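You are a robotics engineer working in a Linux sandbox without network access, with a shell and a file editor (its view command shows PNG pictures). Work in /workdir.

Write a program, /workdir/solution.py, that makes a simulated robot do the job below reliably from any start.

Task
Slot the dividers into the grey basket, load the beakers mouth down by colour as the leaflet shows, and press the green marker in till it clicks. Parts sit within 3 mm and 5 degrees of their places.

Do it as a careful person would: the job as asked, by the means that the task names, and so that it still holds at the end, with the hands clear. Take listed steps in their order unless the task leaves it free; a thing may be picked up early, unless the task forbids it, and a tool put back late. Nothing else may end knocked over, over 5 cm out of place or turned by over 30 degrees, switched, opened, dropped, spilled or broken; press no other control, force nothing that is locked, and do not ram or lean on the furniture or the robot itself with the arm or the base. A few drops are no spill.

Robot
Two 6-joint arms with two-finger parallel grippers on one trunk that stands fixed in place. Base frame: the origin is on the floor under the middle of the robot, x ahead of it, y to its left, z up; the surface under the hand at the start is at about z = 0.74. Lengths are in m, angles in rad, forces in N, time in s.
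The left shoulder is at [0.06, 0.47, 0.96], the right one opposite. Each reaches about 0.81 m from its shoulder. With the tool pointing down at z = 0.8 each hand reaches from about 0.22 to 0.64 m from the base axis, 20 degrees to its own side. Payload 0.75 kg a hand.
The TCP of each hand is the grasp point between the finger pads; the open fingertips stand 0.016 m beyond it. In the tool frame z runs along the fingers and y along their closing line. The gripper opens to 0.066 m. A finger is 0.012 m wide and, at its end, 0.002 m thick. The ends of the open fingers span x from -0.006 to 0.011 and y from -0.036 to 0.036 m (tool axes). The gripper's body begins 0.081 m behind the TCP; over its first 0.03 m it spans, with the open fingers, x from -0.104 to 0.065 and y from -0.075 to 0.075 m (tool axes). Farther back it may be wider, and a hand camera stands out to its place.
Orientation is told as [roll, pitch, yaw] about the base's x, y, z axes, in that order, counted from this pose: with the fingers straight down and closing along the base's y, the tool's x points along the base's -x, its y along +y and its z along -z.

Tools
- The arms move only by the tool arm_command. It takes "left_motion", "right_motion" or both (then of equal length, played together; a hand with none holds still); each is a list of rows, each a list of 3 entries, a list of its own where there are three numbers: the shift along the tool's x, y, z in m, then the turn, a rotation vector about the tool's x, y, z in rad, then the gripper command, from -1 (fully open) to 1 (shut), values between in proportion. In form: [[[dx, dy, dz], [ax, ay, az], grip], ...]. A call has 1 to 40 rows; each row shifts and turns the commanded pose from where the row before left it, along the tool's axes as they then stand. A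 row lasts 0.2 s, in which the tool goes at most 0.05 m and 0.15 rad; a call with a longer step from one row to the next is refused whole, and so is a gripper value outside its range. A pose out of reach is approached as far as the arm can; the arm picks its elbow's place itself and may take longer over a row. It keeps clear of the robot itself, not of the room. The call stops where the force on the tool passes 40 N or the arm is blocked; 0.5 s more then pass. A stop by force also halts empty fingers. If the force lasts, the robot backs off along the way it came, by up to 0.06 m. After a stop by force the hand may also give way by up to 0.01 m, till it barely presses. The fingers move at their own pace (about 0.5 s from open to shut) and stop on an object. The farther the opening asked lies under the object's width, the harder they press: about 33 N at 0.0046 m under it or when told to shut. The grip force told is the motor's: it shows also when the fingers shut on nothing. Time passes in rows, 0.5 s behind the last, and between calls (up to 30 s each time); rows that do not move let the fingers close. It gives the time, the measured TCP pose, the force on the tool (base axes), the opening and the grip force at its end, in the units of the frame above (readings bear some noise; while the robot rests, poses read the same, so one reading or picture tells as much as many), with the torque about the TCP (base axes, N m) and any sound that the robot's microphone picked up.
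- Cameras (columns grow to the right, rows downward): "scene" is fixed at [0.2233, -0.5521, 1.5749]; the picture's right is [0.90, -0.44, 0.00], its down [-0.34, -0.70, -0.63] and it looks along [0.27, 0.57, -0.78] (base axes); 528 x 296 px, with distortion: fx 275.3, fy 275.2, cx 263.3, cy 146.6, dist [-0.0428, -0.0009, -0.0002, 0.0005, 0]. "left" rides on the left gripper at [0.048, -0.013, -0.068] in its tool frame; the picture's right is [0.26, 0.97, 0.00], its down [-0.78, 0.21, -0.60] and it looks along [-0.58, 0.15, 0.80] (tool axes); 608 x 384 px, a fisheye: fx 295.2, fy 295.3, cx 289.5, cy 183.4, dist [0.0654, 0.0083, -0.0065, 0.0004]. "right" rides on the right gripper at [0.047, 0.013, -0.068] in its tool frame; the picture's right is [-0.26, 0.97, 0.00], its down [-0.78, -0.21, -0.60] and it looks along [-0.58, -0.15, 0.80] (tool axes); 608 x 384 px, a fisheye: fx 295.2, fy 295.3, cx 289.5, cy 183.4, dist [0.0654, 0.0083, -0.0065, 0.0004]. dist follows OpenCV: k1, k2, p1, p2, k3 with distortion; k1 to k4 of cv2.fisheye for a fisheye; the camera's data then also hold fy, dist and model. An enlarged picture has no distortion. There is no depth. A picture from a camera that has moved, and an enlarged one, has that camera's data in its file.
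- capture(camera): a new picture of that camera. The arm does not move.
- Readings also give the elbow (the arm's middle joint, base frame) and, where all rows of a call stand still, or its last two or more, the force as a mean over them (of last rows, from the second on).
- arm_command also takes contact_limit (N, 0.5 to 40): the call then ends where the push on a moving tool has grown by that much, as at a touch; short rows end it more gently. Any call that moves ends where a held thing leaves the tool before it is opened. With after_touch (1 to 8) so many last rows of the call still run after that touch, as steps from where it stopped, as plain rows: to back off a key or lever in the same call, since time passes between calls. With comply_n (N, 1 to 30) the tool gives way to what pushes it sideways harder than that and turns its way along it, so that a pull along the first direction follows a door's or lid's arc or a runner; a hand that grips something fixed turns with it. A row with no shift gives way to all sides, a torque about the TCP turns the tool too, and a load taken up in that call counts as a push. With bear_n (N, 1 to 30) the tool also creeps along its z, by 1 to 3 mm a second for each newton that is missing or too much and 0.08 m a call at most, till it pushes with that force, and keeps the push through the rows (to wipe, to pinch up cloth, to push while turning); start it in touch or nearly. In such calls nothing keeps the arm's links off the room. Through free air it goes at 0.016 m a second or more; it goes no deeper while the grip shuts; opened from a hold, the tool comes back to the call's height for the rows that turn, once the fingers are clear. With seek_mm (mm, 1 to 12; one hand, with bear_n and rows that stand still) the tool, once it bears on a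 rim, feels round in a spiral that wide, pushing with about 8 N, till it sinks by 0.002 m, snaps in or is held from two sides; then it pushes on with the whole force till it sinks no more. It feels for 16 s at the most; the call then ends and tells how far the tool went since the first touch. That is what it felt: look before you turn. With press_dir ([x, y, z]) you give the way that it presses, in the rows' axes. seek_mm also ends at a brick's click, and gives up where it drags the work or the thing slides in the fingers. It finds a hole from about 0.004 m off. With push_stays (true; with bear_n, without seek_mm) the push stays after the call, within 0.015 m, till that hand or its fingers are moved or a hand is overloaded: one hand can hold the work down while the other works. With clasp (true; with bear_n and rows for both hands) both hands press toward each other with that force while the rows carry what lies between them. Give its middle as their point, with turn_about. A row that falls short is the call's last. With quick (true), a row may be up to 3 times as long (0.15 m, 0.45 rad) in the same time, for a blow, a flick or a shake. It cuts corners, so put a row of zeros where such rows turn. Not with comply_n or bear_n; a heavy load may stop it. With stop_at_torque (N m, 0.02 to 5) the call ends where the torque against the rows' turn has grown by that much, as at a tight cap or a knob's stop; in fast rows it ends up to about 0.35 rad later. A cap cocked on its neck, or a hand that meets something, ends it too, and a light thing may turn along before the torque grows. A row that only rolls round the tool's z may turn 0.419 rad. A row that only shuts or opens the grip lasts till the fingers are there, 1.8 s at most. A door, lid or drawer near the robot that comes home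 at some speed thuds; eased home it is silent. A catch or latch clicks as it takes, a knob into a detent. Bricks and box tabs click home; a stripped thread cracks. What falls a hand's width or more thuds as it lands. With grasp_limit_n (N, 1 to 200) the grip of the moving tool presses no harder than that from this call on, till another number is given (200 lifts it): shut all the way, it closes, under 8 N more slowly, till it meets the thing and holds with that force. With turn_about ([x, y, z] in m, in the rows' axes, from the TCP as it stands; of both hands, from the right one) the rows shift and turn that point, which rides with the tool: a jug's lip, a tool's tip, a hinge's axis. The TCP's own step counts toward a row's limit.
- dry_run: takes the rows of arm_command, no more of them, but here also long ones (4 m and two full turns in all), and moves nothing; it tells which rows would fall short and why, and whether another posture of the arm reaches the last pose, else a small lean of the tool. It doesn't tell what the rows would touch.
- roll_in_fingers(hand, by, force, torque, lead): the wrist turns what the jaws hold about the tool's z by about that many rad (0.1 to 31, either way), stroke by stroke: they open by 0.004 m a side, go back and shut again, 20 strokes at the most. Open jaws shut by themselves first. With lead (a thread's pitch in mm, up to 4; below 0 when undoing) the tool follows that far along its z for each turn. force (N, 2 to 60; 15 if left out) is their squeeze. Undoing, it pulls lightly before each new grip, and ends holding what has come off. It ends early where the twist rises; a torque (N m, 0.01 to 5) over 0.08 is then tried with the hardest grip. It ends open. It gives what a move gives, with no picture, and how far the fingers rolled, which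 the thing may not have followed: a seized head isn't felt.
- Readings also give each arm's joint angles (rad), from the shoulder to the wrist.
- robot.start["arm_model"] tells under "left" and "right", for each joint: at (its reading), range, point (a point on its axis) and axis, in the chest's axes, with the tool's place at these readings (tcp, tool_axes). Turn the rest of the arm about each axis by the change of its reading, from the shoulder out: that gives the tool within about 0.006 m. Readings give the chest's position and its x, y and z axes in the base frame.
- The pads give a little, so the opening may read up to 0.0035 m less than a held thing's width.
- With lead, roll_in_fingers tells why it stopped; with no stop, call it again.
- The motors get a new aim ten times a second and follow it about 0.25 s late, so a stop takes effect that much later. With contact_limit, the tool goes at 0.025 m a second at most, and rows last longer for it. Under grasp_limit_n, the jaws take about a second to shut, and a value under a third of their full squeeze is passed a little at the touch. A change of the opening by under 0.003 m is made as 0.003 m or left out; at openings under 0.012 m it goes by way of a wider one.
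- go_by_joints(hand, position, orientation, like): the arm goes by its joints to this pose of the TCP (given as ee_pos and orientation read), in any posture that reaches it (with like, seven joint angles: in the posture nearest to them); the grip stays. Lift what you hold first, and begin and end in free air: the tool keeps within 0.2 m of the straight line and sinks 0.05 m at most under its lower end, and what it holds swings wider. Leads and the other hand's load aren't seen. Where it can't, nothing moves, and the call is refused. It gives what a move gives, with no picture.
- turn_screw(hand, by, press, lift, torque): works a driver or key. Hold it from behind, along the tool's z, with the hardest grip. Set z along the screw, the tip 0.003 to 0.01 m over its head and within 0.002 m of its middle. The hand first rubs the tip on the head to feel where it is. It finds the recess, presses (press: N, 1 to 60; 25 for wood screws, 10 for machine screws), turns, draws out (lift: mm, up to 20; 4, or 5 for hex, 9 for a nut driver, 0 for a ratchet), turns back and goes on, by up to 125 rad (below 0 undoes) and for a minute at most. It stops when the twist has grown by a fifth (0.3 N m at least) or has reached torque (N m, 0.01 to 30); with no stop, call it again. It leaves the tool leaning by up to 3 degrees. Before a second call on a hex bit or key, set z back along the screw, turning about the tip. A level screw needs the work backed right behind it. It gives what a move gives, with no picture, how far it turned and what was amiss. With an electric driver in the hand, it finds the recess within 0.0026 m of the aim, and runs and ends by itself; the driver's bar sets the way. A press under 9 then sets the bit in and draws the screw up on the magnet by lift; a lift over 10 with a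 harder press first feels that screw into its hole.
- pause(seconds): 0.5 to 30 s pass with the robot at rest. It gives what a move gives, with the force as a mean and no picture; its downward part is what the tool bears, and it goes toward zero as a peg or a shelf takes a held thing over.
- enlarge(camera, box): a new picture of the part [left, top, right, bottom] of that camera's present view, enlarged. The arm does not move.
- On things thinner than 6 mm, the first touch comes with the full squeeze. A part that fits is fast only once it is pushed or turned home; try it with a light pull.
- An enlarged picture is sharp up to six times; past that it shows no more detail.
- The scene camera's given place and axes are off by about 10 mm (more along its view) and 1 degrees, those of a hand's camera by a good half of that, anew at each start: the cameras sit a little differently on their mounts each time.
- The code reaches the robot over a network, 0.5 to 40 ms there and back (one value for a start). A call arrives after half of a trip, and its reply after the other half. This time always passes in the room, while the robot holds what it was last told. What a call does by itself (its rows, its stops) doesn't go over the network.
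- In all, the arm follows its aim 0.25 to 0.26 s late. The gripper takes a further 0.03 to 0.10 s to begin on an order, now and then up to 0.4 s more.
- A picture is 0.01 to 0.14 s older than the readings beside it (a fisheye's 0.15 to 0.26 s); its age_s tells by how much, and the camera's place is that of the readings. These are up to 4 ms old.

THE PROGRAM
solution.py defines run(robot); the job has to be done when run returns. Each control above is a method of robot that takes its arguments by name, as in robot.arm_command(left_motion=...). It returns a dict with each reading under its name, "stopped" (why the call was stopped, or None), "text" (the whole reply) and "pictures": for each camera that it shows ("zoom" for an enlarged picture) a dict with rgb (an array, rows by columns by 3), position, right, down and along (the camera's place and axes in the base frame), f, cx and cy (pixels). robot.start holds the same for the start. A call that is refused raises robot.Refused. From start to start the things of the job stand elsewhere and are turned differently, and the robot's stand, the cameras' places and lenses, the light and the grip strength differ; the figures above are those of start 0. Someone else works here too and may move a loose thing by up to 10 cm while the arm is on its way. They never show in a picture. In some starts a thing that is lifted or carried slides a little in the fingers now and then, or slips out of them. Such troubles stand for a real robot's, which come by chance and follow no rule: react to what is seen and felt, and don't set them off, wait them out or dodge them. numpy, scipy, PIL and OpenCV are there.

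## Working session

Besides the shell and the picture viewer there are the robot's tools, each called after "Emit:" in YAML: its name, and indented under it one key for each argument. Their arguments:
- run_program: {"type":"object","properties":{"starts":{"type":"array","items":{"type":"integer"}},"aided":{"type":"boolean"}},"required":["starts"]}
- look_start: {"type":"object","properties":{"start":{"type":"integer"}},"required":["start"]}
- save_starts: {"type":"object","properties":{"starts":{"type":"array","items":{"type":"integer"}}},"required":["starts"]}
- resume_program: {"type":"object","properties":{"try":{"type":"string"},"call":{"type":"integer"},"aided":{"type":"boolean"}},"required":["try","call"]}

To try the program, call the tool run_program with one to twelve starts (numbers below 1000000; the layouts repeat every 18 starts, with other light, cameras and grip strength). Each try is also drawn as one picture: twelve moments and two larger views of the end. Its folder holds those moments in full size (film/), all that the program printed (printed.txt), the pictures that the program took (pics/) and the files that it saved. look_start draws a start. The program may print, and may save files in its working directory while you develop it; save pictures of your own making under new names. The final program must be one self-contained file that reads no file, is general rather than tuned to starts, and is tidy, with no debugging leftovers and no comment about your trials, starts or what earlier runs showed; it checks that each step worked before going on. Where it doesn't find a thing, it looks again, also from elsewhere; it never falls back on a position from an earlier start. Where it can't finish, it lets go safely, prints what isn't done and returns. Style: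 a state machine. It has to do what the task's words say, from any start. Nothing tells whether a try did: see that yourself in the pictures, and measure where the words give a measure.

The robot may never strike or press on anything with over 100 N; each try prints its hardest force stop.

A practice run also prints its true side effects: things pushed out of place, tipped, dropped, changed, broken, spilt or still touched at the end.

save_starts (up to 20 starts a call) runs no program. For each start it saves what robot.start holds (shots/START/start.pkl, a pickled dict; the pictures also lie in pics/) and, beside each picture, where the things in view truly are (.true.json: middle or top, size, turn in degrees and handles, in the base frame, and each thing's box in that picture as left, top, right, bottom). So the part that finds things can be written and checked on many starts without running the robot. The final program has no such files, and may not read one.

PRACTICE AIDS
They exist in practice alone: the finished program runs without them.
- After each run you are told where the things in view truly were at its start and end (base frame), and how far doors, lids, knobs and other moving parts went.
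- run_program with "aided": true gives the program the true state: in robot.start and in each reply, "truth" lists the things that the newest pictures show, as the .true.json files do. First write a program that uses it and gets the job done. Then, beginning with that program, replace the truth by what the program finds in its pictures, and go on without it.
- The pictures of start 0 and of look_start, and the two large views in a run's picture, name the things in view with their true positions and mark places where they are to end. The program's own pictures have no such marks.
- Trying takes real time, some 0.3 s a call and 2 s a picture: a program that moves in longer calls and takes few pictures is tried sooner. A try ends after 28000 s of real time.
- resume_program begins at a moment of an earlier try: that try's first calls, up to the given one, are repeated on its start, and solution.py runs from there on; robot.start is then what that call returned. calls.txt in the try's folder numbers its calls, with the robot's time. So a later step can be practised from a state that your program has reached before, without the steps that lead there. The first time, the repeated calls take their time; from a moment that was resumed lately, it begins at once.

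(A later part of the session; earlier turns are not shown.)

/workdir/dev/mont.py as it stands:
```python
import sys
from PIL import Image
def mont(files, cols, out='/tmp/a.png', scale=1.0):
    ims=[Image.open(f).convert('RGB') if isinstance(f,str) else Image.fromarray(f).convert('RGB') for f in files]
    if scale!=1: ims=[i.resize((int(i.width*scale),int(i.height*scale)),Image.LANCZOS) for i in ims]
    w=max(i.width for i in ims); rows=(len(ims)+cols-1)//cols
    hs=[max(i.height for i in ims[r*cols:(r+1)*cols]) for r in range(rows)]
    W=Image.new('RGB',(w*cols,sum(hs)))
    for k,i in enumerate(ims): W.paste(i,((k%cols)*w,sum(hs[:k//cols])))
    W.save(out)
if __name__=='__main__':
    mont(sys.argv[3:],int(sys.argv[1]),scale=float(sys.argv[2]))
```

```bash
cd /workdir && cat src/p4_arm.py
```

```text
# ----------------------------------------------------------------------------------------------
# Arms
# ----------------------------------------------------------------------------------------------

WRIST_TO_TCP = 0.2
WRIST_REACH = 0.602
SPIN_LIMIT = 2.85
OPEN_GAP = 0.066


class Trouble(Exception):
    """A step did not go as it should."""


class Chain:
    """The kinematics of one arm, from the robot's own model."""

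    USED = [0, 1, 3, 4, 5, 6]

    def __init__(self, model, chest):
        self.at, self.limits = np.array(model['at'])[self.USED], np.array(model['range'])[self.USED]
        self.points = np.array(model['point'])[self.USED] + chest
        self.axes = unit(np.array(model['axis'])[self.USED])
        self.home = pose(Rotation.from_matrix(np.transpose(model['tool_axes'])).as_matrix(), chest + model['tcp'])
        self.shoulder = self.points[1]

    def _walk(self, q):
        T, frames = np.eye(4), []
        for R, point in zip(rot(self.axes * (q - self.at)[:, None]), self.points):
            frames.append(T)
            T = T @ pose(R, point - R @ point)
        return T @ self.home, np.array(frames)

    def tool(self, q):
        return self._walk(q)[0]

    def jacobian(self, q):
        T, frames = self._walk(q)
        axes = np.einsum('kij,kj->ki', frames[:, :3, :3], self.axes)
        points = np.einsum('kij,kj->ki', frames[:, :3, :3], self.points) + frames[:, :3, 3]
        return T, np.hstack([np.cross(axes, T[:3, 3] - points), axes]).T

    def solve(self, goal, q):
        """The joint angles near q that come closest to a pose, and how far they miss it."""
        for _ in range(25):
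            T, J = self.jacobian(q)
            error = np.r_[goal[:3, 3] - T[:3, 3], rotvec(goal @ inverse(T))]
            if np.abs(error).max() < 2e-6:
                break
            step = np.linalg.solve(J.T @ J + 1e-6 * np.eye(6), J.T @ error)
            q = q + step / max(1, np.abs(step).max() / 0.25)
            q[2] = max(q[2], 0.24)
        return q, np.abs(error).max()

    def to_polar(self, T):
        """Bearing, radius and height of the wrist; then the tool's swing and spin against that bearing."""
        x, y, z = apply(T, [0, 0, -WRIST_TO_TCP]) - self.shoulder
        bearing = np.arctan2(y, x)
        local = rot(-bearing * UP) @ T[:3, :3] @ TOOL_DOWN
        axis = np.cross(UP, local[:, 2])
        swing = unit(axis) * np.arctan2(np.linalg.norm(axis), local[2, 2])
        return np.array([bearing, np.hypot(x, y), z, swing[0], swing[1], yaw_of(rot(-swing) @ local)])

    def from_polar(self, polar):
        bearing, radius, height, swing_x, swing_y, spin = polar
        R = rot(bearing * UP) @ rot([swing_x, swing_y, 0]) @ rot(spin * UP) @ TOOL_DOWN
        return pose(R, self.shoulder + radius * heading(bearing) + height * UP + WRIST_TO_TCP * R[:, 2])

    def stretch(self, T):
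        return np.linalg.norm(T[:3, 3] - WRIST_TO_TCP * T[:3, 2] - self.shoulder)

    def slack(self, T):
        """How much farther than this pose the wrist could go; below zero it is out of reach."""
        _, radius, height, swing_x, _, spin = self.to_polar(T)
        if abs(spin) > SPIN_LIMIT - 0.4 * abs(swing_x) or radius < 0.17:
            return -1.0
        return WRIST_REACH - np.hypot(radius, height)


class Friction:
    """Learns how far each joint stays behind its command: a sag, and a band against its way of moving."""

    BAND = np.radians([0.10, 0.85, 0.36, 0.15, 0.2, 0.2])
    SCATTER = np.radians([0.08, 0.12, 0.15, 0.13, 0.15, 0.14])

    def __init__(self):
        self.state = np.column_stack([np.zeros(6), self.BAND])
        self.spread = np.array([np.diag([band, 0.25 * band]) ** 2 for band in self.BAND])

    def lag(self, way):
        return self.state[:, 0] + way * self.state[:, 1]

    def loosen(self, travel):
        self.spread[:, 0, 0] += (self.BAND * (0.04 + np.minimum(1.2 * travel, 0.7))) ** 2

    def learn(self, lag, way, sliding):
        surprise = lag - self.lag(way)
        for joint in np.flatnonzero((way != 0) & (sliding | (way * surprise > -self.SCATTER))):
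            h, spread = np.array([1, way[joint]]), self.spread[joint]
            gain = spread @ h / (h @ spread @ h + self.SCATTER[joint] ** 2)
            change = surprise[joint] if sliding[joint] else surprise[joint] + way[joint] * self.SCATTER[joint]
            self.state[joint] += gain * change
            self.spread[joint] = spread - np.outer(gain, h @ spread)


class Arm:
    """Moves a hand to true poses, allowing for the joints' offsets and friction."""

    def __init__(self, robot, side):
        start = robot.start
        self.robot, self.side = robot, side
        self.chain = Chain(start['arm_model'][side], np.array(start['chest position']))
        self.offsets, self.grip = np.zeros(6), -1.0
        self._take(start)
        self.mount = self.finger_mount = inverse(self.tool) @ View(start['pictures'][side]).pose
        self.command = self.q.copy()
        self.friction = Friction()

    tool = property(lambda self: self.chain.tool(self.q + self.offsets))
    camera = property(lambda self: self.tool @ self.mount)
    gap = property(lambda self: self.reply[self.side + '_finger_gap'])

    def _take(self, reply):
        self.reply = reply
        R = Rotation.from_euler('xyz', reply[self.side + '_orientation']).as_matrix() @ TOOL_DOWN
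        rough = np.array(reply[self.side + '_joint angles'])[Chain.USED]
        self.q = self.chain.solve(pose(R, reply[self.side + '_ee_pos']), rough)[0]

    def _send(self, rows, **options):
        self._take(self.robot.arm_command(**{self.side + '_motion': rows}, **options))
        stopped = bool(self.reply['stopped']) or 'short' in self.reply['text']
        if stopped:
            self.command = self.q + self.friction.lag(0)
            self.friction.loosen(1)
        return not stopped

    def _joint_path(self, path):
        q, angles = self.q + self.offsets, []
        for T in path:
            q, miss = self.chain.solve(T, q)
            read = q - self.offsets
            if miss > 0.001 or np.any(read < self.chain.limits[:, 0]) or np.any(read > self.chain.limits[:, 1]):
                raise Trouble(f'a pose is out of the {self.side} arm\'s reach')
            angles.append(read)
        return angles

    def follow(self, path, free=True, rest=1, **options):
        """Leads the tool through true poses, one a row, and tells whether it got through them all.

        Free moves, which touch nothing, also teach the arm how far its joints lag.
        """
        angles = self._joint_path(path)
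        rows, last = [], self.chain.tool(self.command)
        way, farthest, turning = np.zeros(6), self.q, self.q
        for q in angles:
            moving = (np.abs(q - farthest) > 7e-4) | ((q - farthest) * way > 0)
            turning = np.where(moving & (np.sign(q - farthest) != way), farthest, turning)
            way, farthest = np.where(moving, np.sign(q - farthest), way), np.where(moving, q, farthest)
            self.command = q + self.friction.lag(way)
            self.command[2] = max(self.command[2], 0.26)
            T = self.chain.tool(self.command)
            rows += self._rows(inverse(last) @ T)
            last = T
        rows += self._rows(np.eye(4)) * rest
        self.friction.loosen(np.abs(angles[-1] - self.q)[:3].max())
        for first in range(0, len(rows), 40):
            if not self._send(rows[first:first + 40], **options):
                return False
        if free:
            self.friction.learn(self.command - self.q, way, (self.q - turning) * way > 0.0015)
        return True

    def _rows(self, step):
        way, turn = step[:3, 3], rotvec(step)
        count = int(max(np.linalg.norm(way) / 0.049, np.linalg.norm(turn) / 0.148)) + 1
        return [[(rot(-turn * i / count) @ way / count).tolist(), (turn / count).tolist(), float(self.grip)]
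                for i in range(count)]

    def line(self, goal, step=0.012, **options):
        """Goes straight to a pose."""
        start = self.tool
        way, turn = goal[:3, 3] - start[:3, 3], rotvec(goal @ inverse(start))
        count = int(max(np.linalg.norm(way) / step, np.linalg.norm(turn) / (5 * step))) + 1
        shares = np.arange(1, count + 1) / count
        return self.follow([pose(rot(turn * s) @ start[:3, :3], start[:3, 3] + way * s) for s in shares], **options)

    def sweep(self, goal, count=20):
        """The poses on an arc round the shoulder, which stays in reach, from the tool to a goal."""
        a, b = self.chain.to_polar(self.tool), self.chain.to_polar(goal)
        shares = 0.5 - 0.5 * np.cos(np.arange(1, count + 1) / count * np.pi)
        return [self.chain.from_polar(a + s * (b - a)) for s in shares]

    def swing(self, goal, step=0.03):
        """Goes to a pose on an arc round the shoulder, starting and ending gently."""
        change = self.chain.to_polar(goal) - self.chain.to_polar(self.tool)
        length = np.linalg.norm(goal[:3, 3] - self.tool[:3, 3])
        turn = max(np.linalg.norm(change[3:5]), abs(change[5] + change[0]), abs(change[5]))
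        if not self.follow(self.sweep(goal, int(max(length / step, turn / (3.2 * step))) + 2)):
            raise Trouble(f'the {self.side} arm was stopped on its way')

    def miss(self, goal, point=(0, 0, 0)):
        """How far the tool is from a pose: the shift of a point in its frame and the turn, in the base's axes."""
        return np.r_[apply(goal, point) - apply(self.tool, point), rotvec(goal @ inverse(self.tool))]

    def nudge(self, goal, point=(0, 0, 0), **options):
        """One small correction towards a pose, exact for a point in the tool's frame and sparing the joints."""
        tool, J = self.chain.jacobian(self.q + self.offsets)
        J[:3] += np.cross(J[3:].T, tool[:3, :3] @ point).T
        weight = np.array([0.0002, 0.0002, 0.0008, 0.005, 0.005, 0.003]) ** -2
        change = np.linalg.solve(J.T @ (J * weight[:, None]) + np.eye(6) / 0.015 ** 2,
                                 J.T @ (weight * self.miss(goal, point)))
        return self.follow([self.chain.tool(self.q + self.offsets + change)], **options)

    def settle(self, goal, point=(0, 0, 0), level=0.0007, height=0.002, turn=0.012, tries=8):
        """Corrects the tool's pose in free air until the point is at its goal."""
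        for _ in range(tries):
            error = self.miss(goal, point)
            if np.hypot(*error[:2]) < level and abs(error[2]) < height and np.linalg.norm(error[3:]) < turn:
                return True
            self.nudge(goal, point)
        return False

    def lean_in(self, T, pivot):
        """The pose T, leant towards the shoulder about a pivot just as far as the reach demands."""
        axis = unit(np.cross(pivot - self.chain.shoulder, UP))
        for angle in np.arange(0, 0.6, 0.004):
            leant = shift(pivot) @ pose(rot(angle * axis)) @ shift(-pivot) @ T
            if self.chain.stretch(leant) <= WRIST_REACH:
                break
        return leant

    def set_gap(self, gap, **options):
        self.grip = float(np.clip(1 - 2 * gap / OPEN_GAP, -1, 1))
        self._send(self._rows(np.eye(4)), **options)

    def look(self, box=None):
        """A picture from this hand's camera, or of a box in it, with the fingers masked."""
        self._take(self.robot.pause(seconds=0.5))
        if box is None:
            view = View(self.robot.capture(camera=self.side)['pictures'][self.side])
        else:
            view = View(self.robot.enlarge(camera=self.side, box=[int(b) for b in box])['pictures']['zoom'])
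        view.arm, view.q, view.pose = self, self.q, self.camera
        block_fingers(view, self.mount, self.gap)
        return view


class Calibration:
    """Finds the joints' offsets and the cameras' mounts from the hands' views of the basket.

    The unknowns are twelve for each arm and (x, y, yaw) for each place the basket has stood in.
    """

    ARM_SIGMA = np.r_[np.radians([1.2, 0.5, 0.6, 2.5, 1.2, 1.5]), [0.0004] * 3, [0.006] * 3]
    FIT_SIGMA = np.r_[[0.0002] * 3, [0.0012] * 3]

    def __init__(self, arms):
        self.arms, self.sightings = list(arms), []
        self.x, self.covariance = np.zeros(24), np.diag(np.tile(self.ARM_SIGMA, 2) ** 2)

    basket = property(lambda self: flat_pose(*self.x[-3:]))

    def new_place(self, T):
        self.x = np.r_[self.x, T[0, 3], T[1, 3], yaw_of(T)]
        self._solve()

    def turn_round(self):
        """Takes the basket's other end for its front."""
        self.x[26::3] += np.pi
        self.sightings = [(arm, q, place, T @ HALF_TURN, weight * np.outer(*[[-1, -1, 1] * 2] * 2))
                          for arm, q, place, T, weight in self.sightings]

    def _columns(self, arm, place):
        return np.r_[12 * self.arms.index(arm) + np.arange(12), place + np.arange(3)]

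    def _error(self, arm, q, place, T):
        """How a sighting differs from the basket's expected pose, and the slope of that."""
        x = self.x[self._columns(arm, place)]
        tool, J = arm.chain.jacobian(q + x[:6])
        basket = flat_pose(*x[12:])
        error = pose_vector(inverse(tool @ small_pose(x[6:12]) @ arm.finger_mount @ T) @ basket)
        twists = np.hstack([J, np.kron(np.eye(2), tool[:3, :3])])
        twists[:3] += np.cross(twists[3:].T, basket[:3, 3] - tool[:3, 3]).T
        return error, np.kron(np.eye(2), basket[:3, :3].T) @ np.hstack([-twists, np.eye(6)[:, [0, 1, 5]]])

    def doubt(self, view):
        """How far the basket may lie from where a view should show it: shift and turn."""
        place = len(self.x) - 3
        J = self._error(view.arm, view.q, place, inverse(view.pose) @ self.basket)[1]
        columns = self._columns(view.arm, place)
        sigma = np.sqrt(np.diag(J @ self.covariance[np.ix_(columns, columns)] @ J.T))
        return 2.5 * sigma[:3].max(), 2 * sigma[3:].max()

    def _spread(self, fit):
        return 9 * np.linalg.inv(fit.information + np.eye(6)) + np.diag(self.FIT_SIGMA ** 2)

    def surprise(self, view, fit):
        """How many standard deviations a fit lies from the basket's expected pose."""
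        place = len(self.x) - 3
        error, J = self._error(view.arm, view.q, place, fit.T)
        columns = self._columns(view.arm, place)
        spread = self._spread(fit) + J @ self.covariance[np.ix_(columns, columns)] @ J.T
        return np.sqrt(error @ np.linalg.solve(spread, error))

    def add(self, view, fit):
        self.sightings.append((view.arm, view.q, len(self.x) - 3, fit.T, np.linalg.inv(self._spread(fit))))
        self._solve()
        view.pose = view.arm.chain.tool(view.q + view.arm.offsets) @ view.arm.mount

    def _solve(self):
        prior = np.r_[np.tile(self.ARM_SIGMA, 2), np.tile([0.05, 0.05, 0.3], len(self.x) // 3 - 8)] ** -2
        for _ in range(3):
            H, pull = np.diag(prior), np.zeros(len(self.x))
            pull[:24] = -prior[:24] * self.x[:24]
            for arm, q, place, T, weight in self.sightings:
                error, J = self._error(arm, q, place, T)
                weight = weight / (1 + error @ weight @ error / 60)
                columns = self._columns(arm, place)
                H[np.ix_(columns, columns)] += J.T @ weight @ J
                pull[columns] -= J.T @ weight @ error
            self.covariance = np.linalg.inv(H)
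            self.x = self.x + self.covariance @ pull
        for arm, x in zip(self.arms, self.x[:24].reshape(2, 12)):
            arm.offsets, arm.mount = x[:6], small_pose(x[6:]) @ arm.finger_mount
```

```bash
cd /workdir && cat src/p5_scene.py dev/wrap.py dev/lib.py
```

```text
# ----------------------------------------------------------------------------------------------
# Looking at the table
# ----------------------------------------------------------------------------------------------

GOOD_MATCH = 0.66
SAFE_HEIGHT = 0.96
SURVEY_HEIGHT = 1.04
WORK_MIDDLE = np.array([0.46, 0.08, TABLE])


class Cell:
    """The two arms, their calibration and what is known of the basket."""

    def __init__(self, robot):
        self.left, self.right = Arm(robot, 'left'), Arm(robot, 'right')
        self.calibration = Calibration((self.left, self.right))
        self.basket, self.dividers, self.beakers, self.marker = Basket(np.eye(4)), [], [], None

    @property
    def parts(self):
        return [self.basket] + self.dividers + self.beakers + [self.marker] * (self.marker is not None)

    def other(self, arm):
        return self.right if arm is self.left else self.left

    @staticmethod
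    def bearing(arm, point):
        x, y = point[:2] - arm.chain.shoulder[:2]
        return np.arctan2(y, x)

    def viewpoint(self, arm, target, height, spin=0.0, tilt=0.1):
        """A pose in reach, with the TCP at that height, whose camera has the target beside the fingers."""
        bearing = self.bearing(arm, target)
        for _ in range(40):
            R = rot(bearing * UP) @ rot([0, -tilt, 0]) @ rot(spin * UP) @ TOOL_DOWN
            sight = R @ unit(arm.mount[:3, 2] - 0.28 * arm.mount[:3, 1])
            eye = height + (R @ arm.mount[:3, 3])[2]
            T = pose(R, target + sight * (eye - target[2]) / sight[2] - R @ arm.mount[:3, 3])
            if arm.chain.slack(T) > 0.01 or tilt > 0.8:
                break
            tilt += 0.03
        polar = arm.chain.to_polar(T)
        polar[1] = np.clip(polar[1], 0.2, np.sqrt((WRIST_REACH - 0.01) ** 2 - polar[2] ** 2))
        return arm.chain.from_polar(polar)

    def rise(self, arm, height=SAFE_HEIGHT):
        """Lifts the tool straight up, drawing it in as far as the reach demands."""
        polar = arm.chain.to_polar(arm.tool)
        lift = height - arm.tool[2, 3]
        if lift > 0.005:
            polar[2] += lift
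            polar[1] = min(polar[1], np.sqrt(WRIST_REACH ** 2 - polar[2] ** 2))
            arm.swing(arm.chain.from_polar(polar))

    def park(self, arm):
        self.rise(arm)
        goal = pose(tool_rotation(0), arm.chain.shoulder + [0.3, 0, 0.04])
        if np.linalg.norm(arm.miss(goal)[:3]) > 0.03:
            arm.swing(goal, 0.04)

    def find_mount(self, arm):
        """Fits the camera's mount to the open fingers, against several backgrounds if need be."""
        told, fits = arm.finger_mount, []
        for spin, height in ((0, 1.04), (0.9, 1.0), (-0.9, 1.0), (1.8, 1.06), (-1.8, 1.06)):
            arm.swing(pose(tool_rotation(spin, 0.3), arm.chain.shoulder + [0.36, 0, height - 0.96]), 0.04)
            view = arm.look()
            view.blocked[:] = 0
            fits.append(fit_mount(view, told, arm.gap))
            if sum(fit.match > 0.88 for fit in fits) >= 2:
                break
        best = sorted(fits, key=lambda fit: -fit.match)[:2]
        say('mount', arm.side, np.array([f.match for f in fits]), pose_vector(inverse(best[0].T) @ best[1].T) * 1e3)
        if best[0].match < 0.6:
            raise Trouble(f'the {arm.side} camera does not show its fingers')
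        between = pose_vector(inverse(best[0].T) @ best[1].T) * (0.5 if best[1].match > 0.8 else 0)
        arm.mount = arm.finger_mount = inverse(best[0].T @ small_pose(between))

    def search_basket(self, view):
        """The best fit of the basket anywhere in a view."""
        fits = [self.basket.fit(view, inverse(view.pose) @ flat_pose(x, y, yaw + quarter), self.parts, 0.024, 0.05)
                for x, y, yaw in Basket.candidates(view) for quarter in (0, np.pi / 2)]
        return max(fits, key=lambda fit: fit.match, default=None)

    def sight_basket(self, view):
        """Fits the basket where it is thought to be, and learns from that."""
        doubt, tilt = self.calibration.doubt(view)
        fit = self.basket.fit(view, inverse(view.pose) @ self.basket.T, self.parts, np.clip(doubt, 0.003, 0.03), max(tilt, 0.01))
        surprise = self.calibration.surprise(view, fit)
        say('basket', view.arm.side, 'doubt %.1f %.1f match %.2f n %d surprise %.1f' % (doubt * 1e3, np.degrees(tilt), fit.match, fit.count, surprise))
        if fit.match < GOOD_MATCH or fit.count < 100 or surprise > 8:
            return None
        self.calibration.add(view, fit)
        self.basket.T = self.calibration.basket
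        return fit

    def find_basket(self, arm):
        for offset, spin in (((0, 0), 0), ((0, 0.1), 0.5), ((0, -0.12), -0.5), ((0.08, 0), 0), ((-0.1, 0), 0)):
            arm.swing(self.viewpoint(arm, WORK_MIDDLE + [*offset, 0], SURVEY_HEIGHT, spin), 0.04)
            view = arm.look()
            fit = self.search_basket(view)
            say('search', fit and fit.match)
            if fit and fit.match > GOOD_MATCH:
                self.calibration.new_place(view.pose @ fit.T)
                self.calibration.add(view, fit)
                self.basket.T = self.calibration.basket
                return
        raise Trouble('the basket is not to be seen')

    def calibrate(self, arm):
        """Views the basket from many postures; gives the evidence that its boss is where it is thought to be."""
        evidence, good = 0.0, 0
        for height, spin, tilt in ((1.02, 0, 0), (0.95, 0.7, 0.3), (0.93, 1.5, 0.1), (0.91, 0, 0.5), (0.93, -1.5, 0.45),
                                   (0.92, -0.7, 0), (0.96, 0.3, 0.2), (0.96, -1.1, 0.3), (0.98, 1.1, 0.5)):
            arm.swing(self.viewpoint(arm, self.basket.place, height, spin, tilt), 0.04)
            view = arm.look()
            fit = self.sight_basket(view)
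            if fit:
                good += 1
                evidence += self.basket.boss_evidence(view, fit.T, self.parts)
            if good == 6:
                return evidence
        raise Trouble(f'the {arm.side} arm could not be calibrated on the basket')

    def survey(self):
        self.park(self.right)
        self.park(self.left)
        for arm in (self.left, self.right):
            arm.set_gap(OPEN_GAP)
            self.find_mount(arm)
        self.find_basket(self.left)
        evidence = 0.0
        for arm in (self.left, self.right):
            evidence += self.calibrate(arm)
            self.park(arm)
        if evidence < 0:
            self.calibration.turn_round()
            self.basket.T = self.calibration.basket




# ---- development only: log of everything ----
import pickle, traceback, time as _time, sys as _sys
LOG = []
def note(*a):
    LOG.append(('note',) + a)
_look = Arm.look
def _logged_look(self, box=None):
    v = _look(self, box)
    LOG.append(('view', self.side, _sys._getframe(1).f_code.co_name + '/' + _sys._getframe(2).f_code.co_name, SPY.picture, dict(pose=v.pose.copy(), mount=self.mount.copy(), gap=self.gap, q=self.q.copy(), tool=self.tool, clock=self.reply['clock']), SPY.truth))
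    return v
Arm.look = _logged_look
class Spy:
    def __init__(s, robot):
        s.robot, s.start, s.Refused = robot, robot.start, robot.Refused
        s.truth = robot.start.get('truth'); s.picture = None; s.clock = 0; s.known = {}
    def __getattr__(s, name):
        f = getattr(s.robot, name)
        def call(**kw):
            r = f(**kw)
            if r.get('pictures'):
                s.picture = dict(list(r['pictures'].values())[0]); s.truth = r.get('truth')
                s.picture['rgb'] = cv2.imencode('.png', s.picture['rgb'])[1]
            else:
                s.clock = r.get('clock', s.clock)
                LOG.append(('call', name, {k: (v if 'motion' not in k else len(v)) for k, v in kw.items()}, {k: v for k, v in r.items() if k not in ('pictures', 'truth')}))
                extra = [l for l in r['text'].split('\n') if l.split(':')[0].split('_')[0].split(' ')[0] not in ('clock', 'left', 'right', 'chest') or 'short' in l]
                if extra or r.get('stopped'): say('  [%s %s]' % (list(kw)[0][:5], ' | '.join(extra)[:200]))
            return r
        return call
_lines = []
def say(*a):
    np.set_printoptions(precision=2, suppress=True, linewidth=200)
    _lines.append('%6.1f ' % SPY.clock + ' '.join(str(x) for x in a)); note('say', _lines[-1])
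_run = run
def run(robot):
    global SPY
    SPY = Spy(robot); t0 = _time.time()
    try:
        _run(SPY)
    except Exception:
        say(traceback.format_exc()); print(traceback.format_exc()[-600:])
    finally:
        say('wall %.0f' % (_time.time() - t0))
        LOG.append(('start', {k: v for k, v in robot.start.items() if k != 'pictures'}))
        pickle.dump(LOG, open('log.pkl', 'wb')); open('say.txt', 'w').write('\n'.join(_lines) + '\n')
import sys, pickle, glob, time
sys.path.insert(0,'/workdir/dev')
for _f in sorted(glob.glob('/workdir/src/p*.py')): exec(compile(open(_f).read(), _f, 'exec'))
from mont import mont
np.set_printoptions(precision=2,suppress=True,linewidth=170)
def load(run): return pickle.load(open(glob.glob(f'/workdir/runs/{run}/log.pkl')[0],'rb'))
def rpose(r,h): return pose(Rotation.from_euler('xyz', r[h + '_orientation']).as_matrix() @ TOOL_DOWN, r[h + '_ee_pos'])
def true_basket(t):
    T=flat_pose(*t['centre'][:2],np.radians(t['yaw'])); return T@shift(0,0.013,0)
def draw(view, edges, T, im=None, col=(0,255,0), s=1):
    if im is None:
        im=view.rgb.copy(); im[view.blocked>0]=im[view.blocked>0]*0.7+np.array([40,0,40])
        if s!=1: im=cv2.resize(im,None,fx=s,fy=s,interpolation=cv2.INTER_CUBIC)
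    uv=view.project(apply(T,edges.point))
    for u in uv[view.inside(uv,1)]:
        u=np.round((u+0.5)*s-0.5).astype(int); im[u[1],u[0]]=col
        if s>1: im[u[1]:u[1]+2,u[0]:u[0]+2]=col
    return im
CAMERA_MOUNT = {'left': pose(rot([-0.54395, -0.4188, 1.26416]), [0.0474, -0.0126, -0.0678]),
                'right': pose(rot([-0.44819, -0.5825, 1.75955]), [0.0474, 0.0126, -0.0678])}
def last(s='*'): return sorted(glob.glob(f'/workdir/runs/*_start{s}'))[-1].split('/')[-1]
def view_of(e):
    p=dict(e[3]); p['rgb']=cv2.imdecode(p['rgb'],1); v=View(p); v.pose=e[4]['pose']; v.info=e[4]; block_fingers(v,e[4]['mount'],e[4]['gap']); return v
def fits_of(log):
    out=[];v=None
    for e in log:
        if e[0]=='view': v=e
        if e[0]=='note' and e[1]=='part': out.append((v,)+e[2:])
    return out
def make(name,T):
    return Divider(name.split()[0],T) if 'divider' in name else Marker(T) if 'marker' in name else Beaker(name.split()[0],T)
def bright(im,g=0.6): return np.uint8(255*(im/255.)**g)
```

```bash
cd /workdir && cat dev/x3.py dev/lay.py
```

```text
S6 = [1e3] * 3 + [57.3] * 3
PINCH = np.array([0.0015, 0, 0.011])
def truth(name, src=None):
    return [t for t in (src or SPY.start['truth']) if name in t['name']]
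def grasp(point, yaw, tilt):
    R = tool_rotation(yaw, tilt); return pose(R, point - R @ PINCH)
def above(a, G, h):
    T = shift(0, 0, h) @ G; return a.lean_in(T, T[:3, 3] - 0.05 * UP)
def refit(c, v, part, doubt=0.004, sig=0.03):
    T = inverse(v.pose) @ part.T; f = part.refine(v, T, c.parts, [doubt] * 3 + [sig] * 3, doubt)
    say('  fit', part.name, '%.2f %d' % (f.match, f.count), pose_vector(inverse(T) @ f.T) * S6); note('part', part.name, part.T.copy(), v.pose @ f.T)
    return f
def side_view(c, a, part, u):
    o = c.other(a); o.swing(c.viewpoint(o, part.place + [0, 0, 0.02] - 0.12 * heading(c.bearing(o, part.place)), 0.97, 0, 0.6)); v = o.look(); refit(c, v, part); c.park(o)
def run(robot):
    c = Cell(robot); c.survey(); L, R = c.left, c.right
    for t in sorted(truth(' divider'), key=lambda t: t['centre'][0]):
        c.dividers.append(Divider(t['name'].split()[1], flat_pose(*t['centre'][:2], np.radians(t['yaw']), TABLE + STAND_FLOOR)))
    for t in SPY.start['truth']:
        if t['name'].endswith('beaker'): c.beakers.append(Beaker(t['name'].split()[0], flat_pose(*t['centre'][:2], 0)))
    c.marker = Marker(flat_pose(*truth('green marker')[0]['centre'][:2], 0, TABLE + BLOCK_HEIGHT))
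    for p in ((0.42, -0.2), (0.55, -0.3)):
        R.swing(c.viewpoint(R, np.array([*p, 0.8]), 1.08)); R.look()
    c.park(R)
    for p in ((0.5, 0.36), (0.36, 0.25)):
        L.swing(c.viewpoint(L, np.array([*p, 0.76]), 1.0)); L.look()
    slots = {'black': [flat_pose(0, k * 0.035, 0, FLOOR) for k in (1, -1)], 'white': [flat_pose(k * 0.0375, 0, np.pi / 2, FLOOR) for k in (1, -1)]}
    for n, d in enumerate([c.dividers[i] for i in (0, 2, 1, 3)]):
        a = L; b = c.bearing(a, d.place); yaw = b + wrap(yaw_of(d.T) - b, np.pi); tilt = (0, 0.35, 0, 0.35)[n]
        G = grasp(d.place + 0.035 * UP, yaw, tilt); a.set_gap(0.03)
        a.swing(above(a, G, 0.09)); v = a.look(); f = refit(c, v, d); W = v.pose @ f.T
        d.T = flat_pose(W[0, 3], W[1, 3], yaw_of(W), TABLE + STAND_FLOOR); yaw = yaw + wrap(yaw_of(d.T) - yaw, np.pi); G = grasp(d.place + 0.035 * UP, yaw, tilt)
        a.line(above(a, G, 0.03)); refit(c, a.look(), d); a.line(G); a.settle(G); a.set_gap(0); say('grip', a.gap, a.reply['left_grip_force'], a.miss(G) * S6)
        hold = inverse(a.tool) @ d.T; refit(c, a.look(), d)
        a.line(shift(0, 0, 0.025) @ G, 0.006); a.line(above(a, G, 0.11)); d.T = a.tool @ hold; refit(c, a.look(), d)
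        slot = slots[d.colour].pop(0); flip = max((np.eye(4), HALF_TURN), key=lambda F: a.chain.slack(c.basket.T @ slot @ F @ inverse(hold)) + 0.001 * np.cos(a.chain.to_polar(c.basket.T @ slot @ F @ inverse(hold))[5]))
        goal = lambda h: shift(0, 0, h) @ c.basket.T @ slot @ flip @ inverse(hold)
        a.swing(above(a, goal(0), 0.11)); d.T = a.tool @ hold
        v = a.look(); c.sight_basket(v); refit(c, v, d)
        if n in (0, 2): side_view(c, a, d, None)
        a.line(above(a, goal(0), 0.07)); a.line(goal(0.051)); ok = a.settle(goal(0.051), hold[:3, 3], 0.0006, 0.002, 0.006); d.T = a.tool @ hold; say('pre', ok, a.miss(goal(0.051), hold[:3, 3]) * S6)
        v = a.look(); c.sight_basket(v); refit(c, v, d)
        for h in (0.036, 0.018, -0.002):
            a.line(goal(h), 0.005, free=False); say('  in', h, a.miss(goal(h), hold[:3, 3]) * S6, a.reply['left_ft_force'])
        d.T = a.tool @ hold; refit(c, a.look(), d)
        a.set_gap(0.03); d.T = c.basket.T @ slot; a.line(above(a, goal(0), 0.04)); a.line(above(a, goal(0), 0.12)); v = a.look(); c.sight_basket(v); refit(c, v, d); c.rise(a)
    c.park(L); a = R
    for n, (colour, i, j) in enumerate((('blue', 1, 1), ('blue', 0, 1), ('yellow', 1, 0), ('red', 0, -1))):
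        b = min([b for b in c.beakers if b.colour == colour and b.place[2] < TABLE + 0.003], key=lambda b: b.place[0])
        cell = apply(c.basket.T, [i * 0.075, j * 0.07, FLOOR])
        tilt = next(t for t in np.arange(0, 1, 0.02) if a.chain.slack(grasp(cell + 0.125 * UP, c.bearing(a, cell), t)) > 0.002)
        G = grasp(b.place + 0.072 * UP, c.bearing(a, b.place), tilt); a.set_gap(0.066); say('beaker tilt', tilt)
        a.swing(above(a, G, 0.12)); a.line(above(a, G, 0.06)); v = a.look(); f = refit(c, v, b); b.T = flat_pose(*(v.pose @ f.T)[:2, 3], 0)
        G = grasp(b.place + 0.072 * UP, c.bearing(a, b.place), tilt)
        a.line(above(a, G, 0.025)); a.line(G); a.settle(G); refit(c, a.look(), b)
        a.set_gap(0, grasp_limit_n=(10, 15, 25, 15)[n]); say('grip', a.gap, a.reply['right_grip_force'], a.miss(G) * S6); hold = inverse(a.tool) @ b.T; refit(c, a.look(), b)
        a.line(above(a, G, 0.115)); b.T = a.tool @ hold; refit(c, a.look(), b)
        goal = lambda h: pose(rot((c.bearing(a, cell) - c.bearing(a, G[:3, 3])) * UP), apply(c.basket.T, [i * 0.075, j * 0.07, FLOOR + h])) @ inverse(hold)
        a.swing(above(a, goal(0), 0.11)); b.T = a.tool @ hold; v = a.look(); c.sight_basket(v); refit(c, v, b)
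        a.line(above(a, goal(0), 0.055)); a.settle(above(a, goal(0), 0.055), hold[:3, 3], 0.0015); b.T = a.tool @ hold; v = a.look(); c.sight_basket(v); refit(c, v, b)
        a.line(goal(0.03), 0.008, free=False); say('  in', a.miss(goal(0.03), hold[:3, 3]) * S6); a.line(goal(0.005), 0.008); ok = a.settle(goal(0.004), hold[:3, 3])
        a.line(goal(-0.002), 0.003, free=False); say('  down', ok, a.miss(goal(0), hold[:3, 3]) * S6, a.reply['right_ft_force'])
        a.set_gap(0.06); b.T = goal(0) @ hold; refit(c, a.look(), b); a.line(above(a, goal(0), 0.035)); a.line(above(a, goal(0), 0.1)); v = a.look(); c.sight_basket(v); refit(c, v, b); c.rise(a)
    say('cells', [apply(c.basket.T, [i * 0.075, j * 0.07, 0])[:2] * 1e3 for i, j in ((1, 1), (0, 1), (1, 0), (0, -1))])
    c.park(R); a = L; m = c.marker
    G = grasp(m.place + 0.008 * UP, c.bearing(a, m.place), 0); a.set_gap(0.05, grasp_limit_n=200)
    a.swing(above(a, G, 0.12)); a.line(above(a, G, 0.05)); v = a.look(); f = refit(c, v, m); m.T = flat_pose(*(v.pose @ f.T)[:2, 3], 0, m.T[2, 3])
    G = grasp(m.place + 0.008 * UP, c.bearing(a, m.place), 0); a.line(above(a, G, 0.015)); a.line(G); a.settle(G); a.set_gap(0); say('grip', a.gap, a.miss(G) * S6); hold = inverse(a.tool) @ m.T
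    a.line(shift(0, 0, 0.02) @ G, 0.005); a.line(above(a, G, 0.12)); m.T = a.tool @ hold; refit(c, a.look(), m); a.look([220, 110, 360, 250])
    so = lambda: apply(c.basket.T, SOCKET); yaw = yaw_of(c.basket.T) + np.pi / 2; yaw = c.bearing(a, so()) + wrap(yaw - c.bearing(a, so()), np.pi)
    goal = lambda h: pose(rot((yaw - c.bearing(a, G[:3, 3])) * UP), so() + h * UP) @ inverse(hold)
    a.swing(above(a, goal(0), 0.08)); m.T = a.tool @ hold; v = a.look(); c.sight_basket(v); refit(c, v, m)
    a.line(goal(0.03)); a.line(goal(0.014)); say('pre', a.settle(goal(0.013), hold[:3, 3], 0.0005)); m.T = a.tool @ hold; v = a.look(); c.sight_basket(v); refit(c, v, m)
    for h in (0.006, 0.002, -0.003, -0.008, -0.014, -0.022, -0.03):
        a.line(goal(h), 0.003, free=False); say('  press', h, a.miss(goal(0), hold[:3, 3]) * S6, a.reply['left_ft_force'])
    a.line(goal(0)); a.set_gap(0.04); m.T = goal(0) @ hold; a.line(above(a, goal(0), 0.03)); refit(c, a.look(), m); c.park(a)
from lib import *
import json
def truth_of(s):
    T={}
    for cam in ('scene','left','right'):
        for t in (lambda d:d if isinstance(d,list) else d['things'])(json.load(open(f'/workdir/shots/{s}/pics/000_{cam}.true.json'))):
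            T[(t['name'],tuple(t['centre']))]=t
    return list(T.values())
if __name__=='__main__':
  ims=[]
  for s in range(18):
    im=np.full((200,330,3),255,np.uint8); k=260
    P=lambda p:(int(175-p[1]*k),int(215-p[0]*k))
    for sg in (1,-1):
        cv2.circle(im,P((0.06,0.47*sg)),int(0.6*k),(200,200,200),1); cv2.circle(im,P((0.06,0.47*sg)),int(0.665*k),(230,200,200),1)
    for t in truth_of(s):
        n=t['name']; c=t['centre']
        col=(255,0,0) if 'red' in n else (0,0,255) if 'blue' in n else (220,180,0) if 'yellow' in n else (0,160,0) if 'green' in n else (0,0,0) if 'black' in n else (140,140,140)
        if n.endswith('beaker'): cv2.circle(im,P(c),int(0.0285*k),col,-1); continue
        T=flat_pose(c[0],c[1],np.radians(t['yaw'])); a,b=np.array(t['size'][:2])/2
        cv2.polylines(im,[np.int32([P(p) for p in apply(T,[[a,b,0],[a,-b,0],[-a,-b,0],[-a,b,0]])])],True,col,1)
        if 'basket' in n: cv2.circle(im,P(apply(T,[0,-0.11,0])),3,(0,160,0),-1)
    cv2.putText(im,str(s),(3,15),0,0.5,(0,0,0)); ims.append(im)
  mont(ims,4)
```

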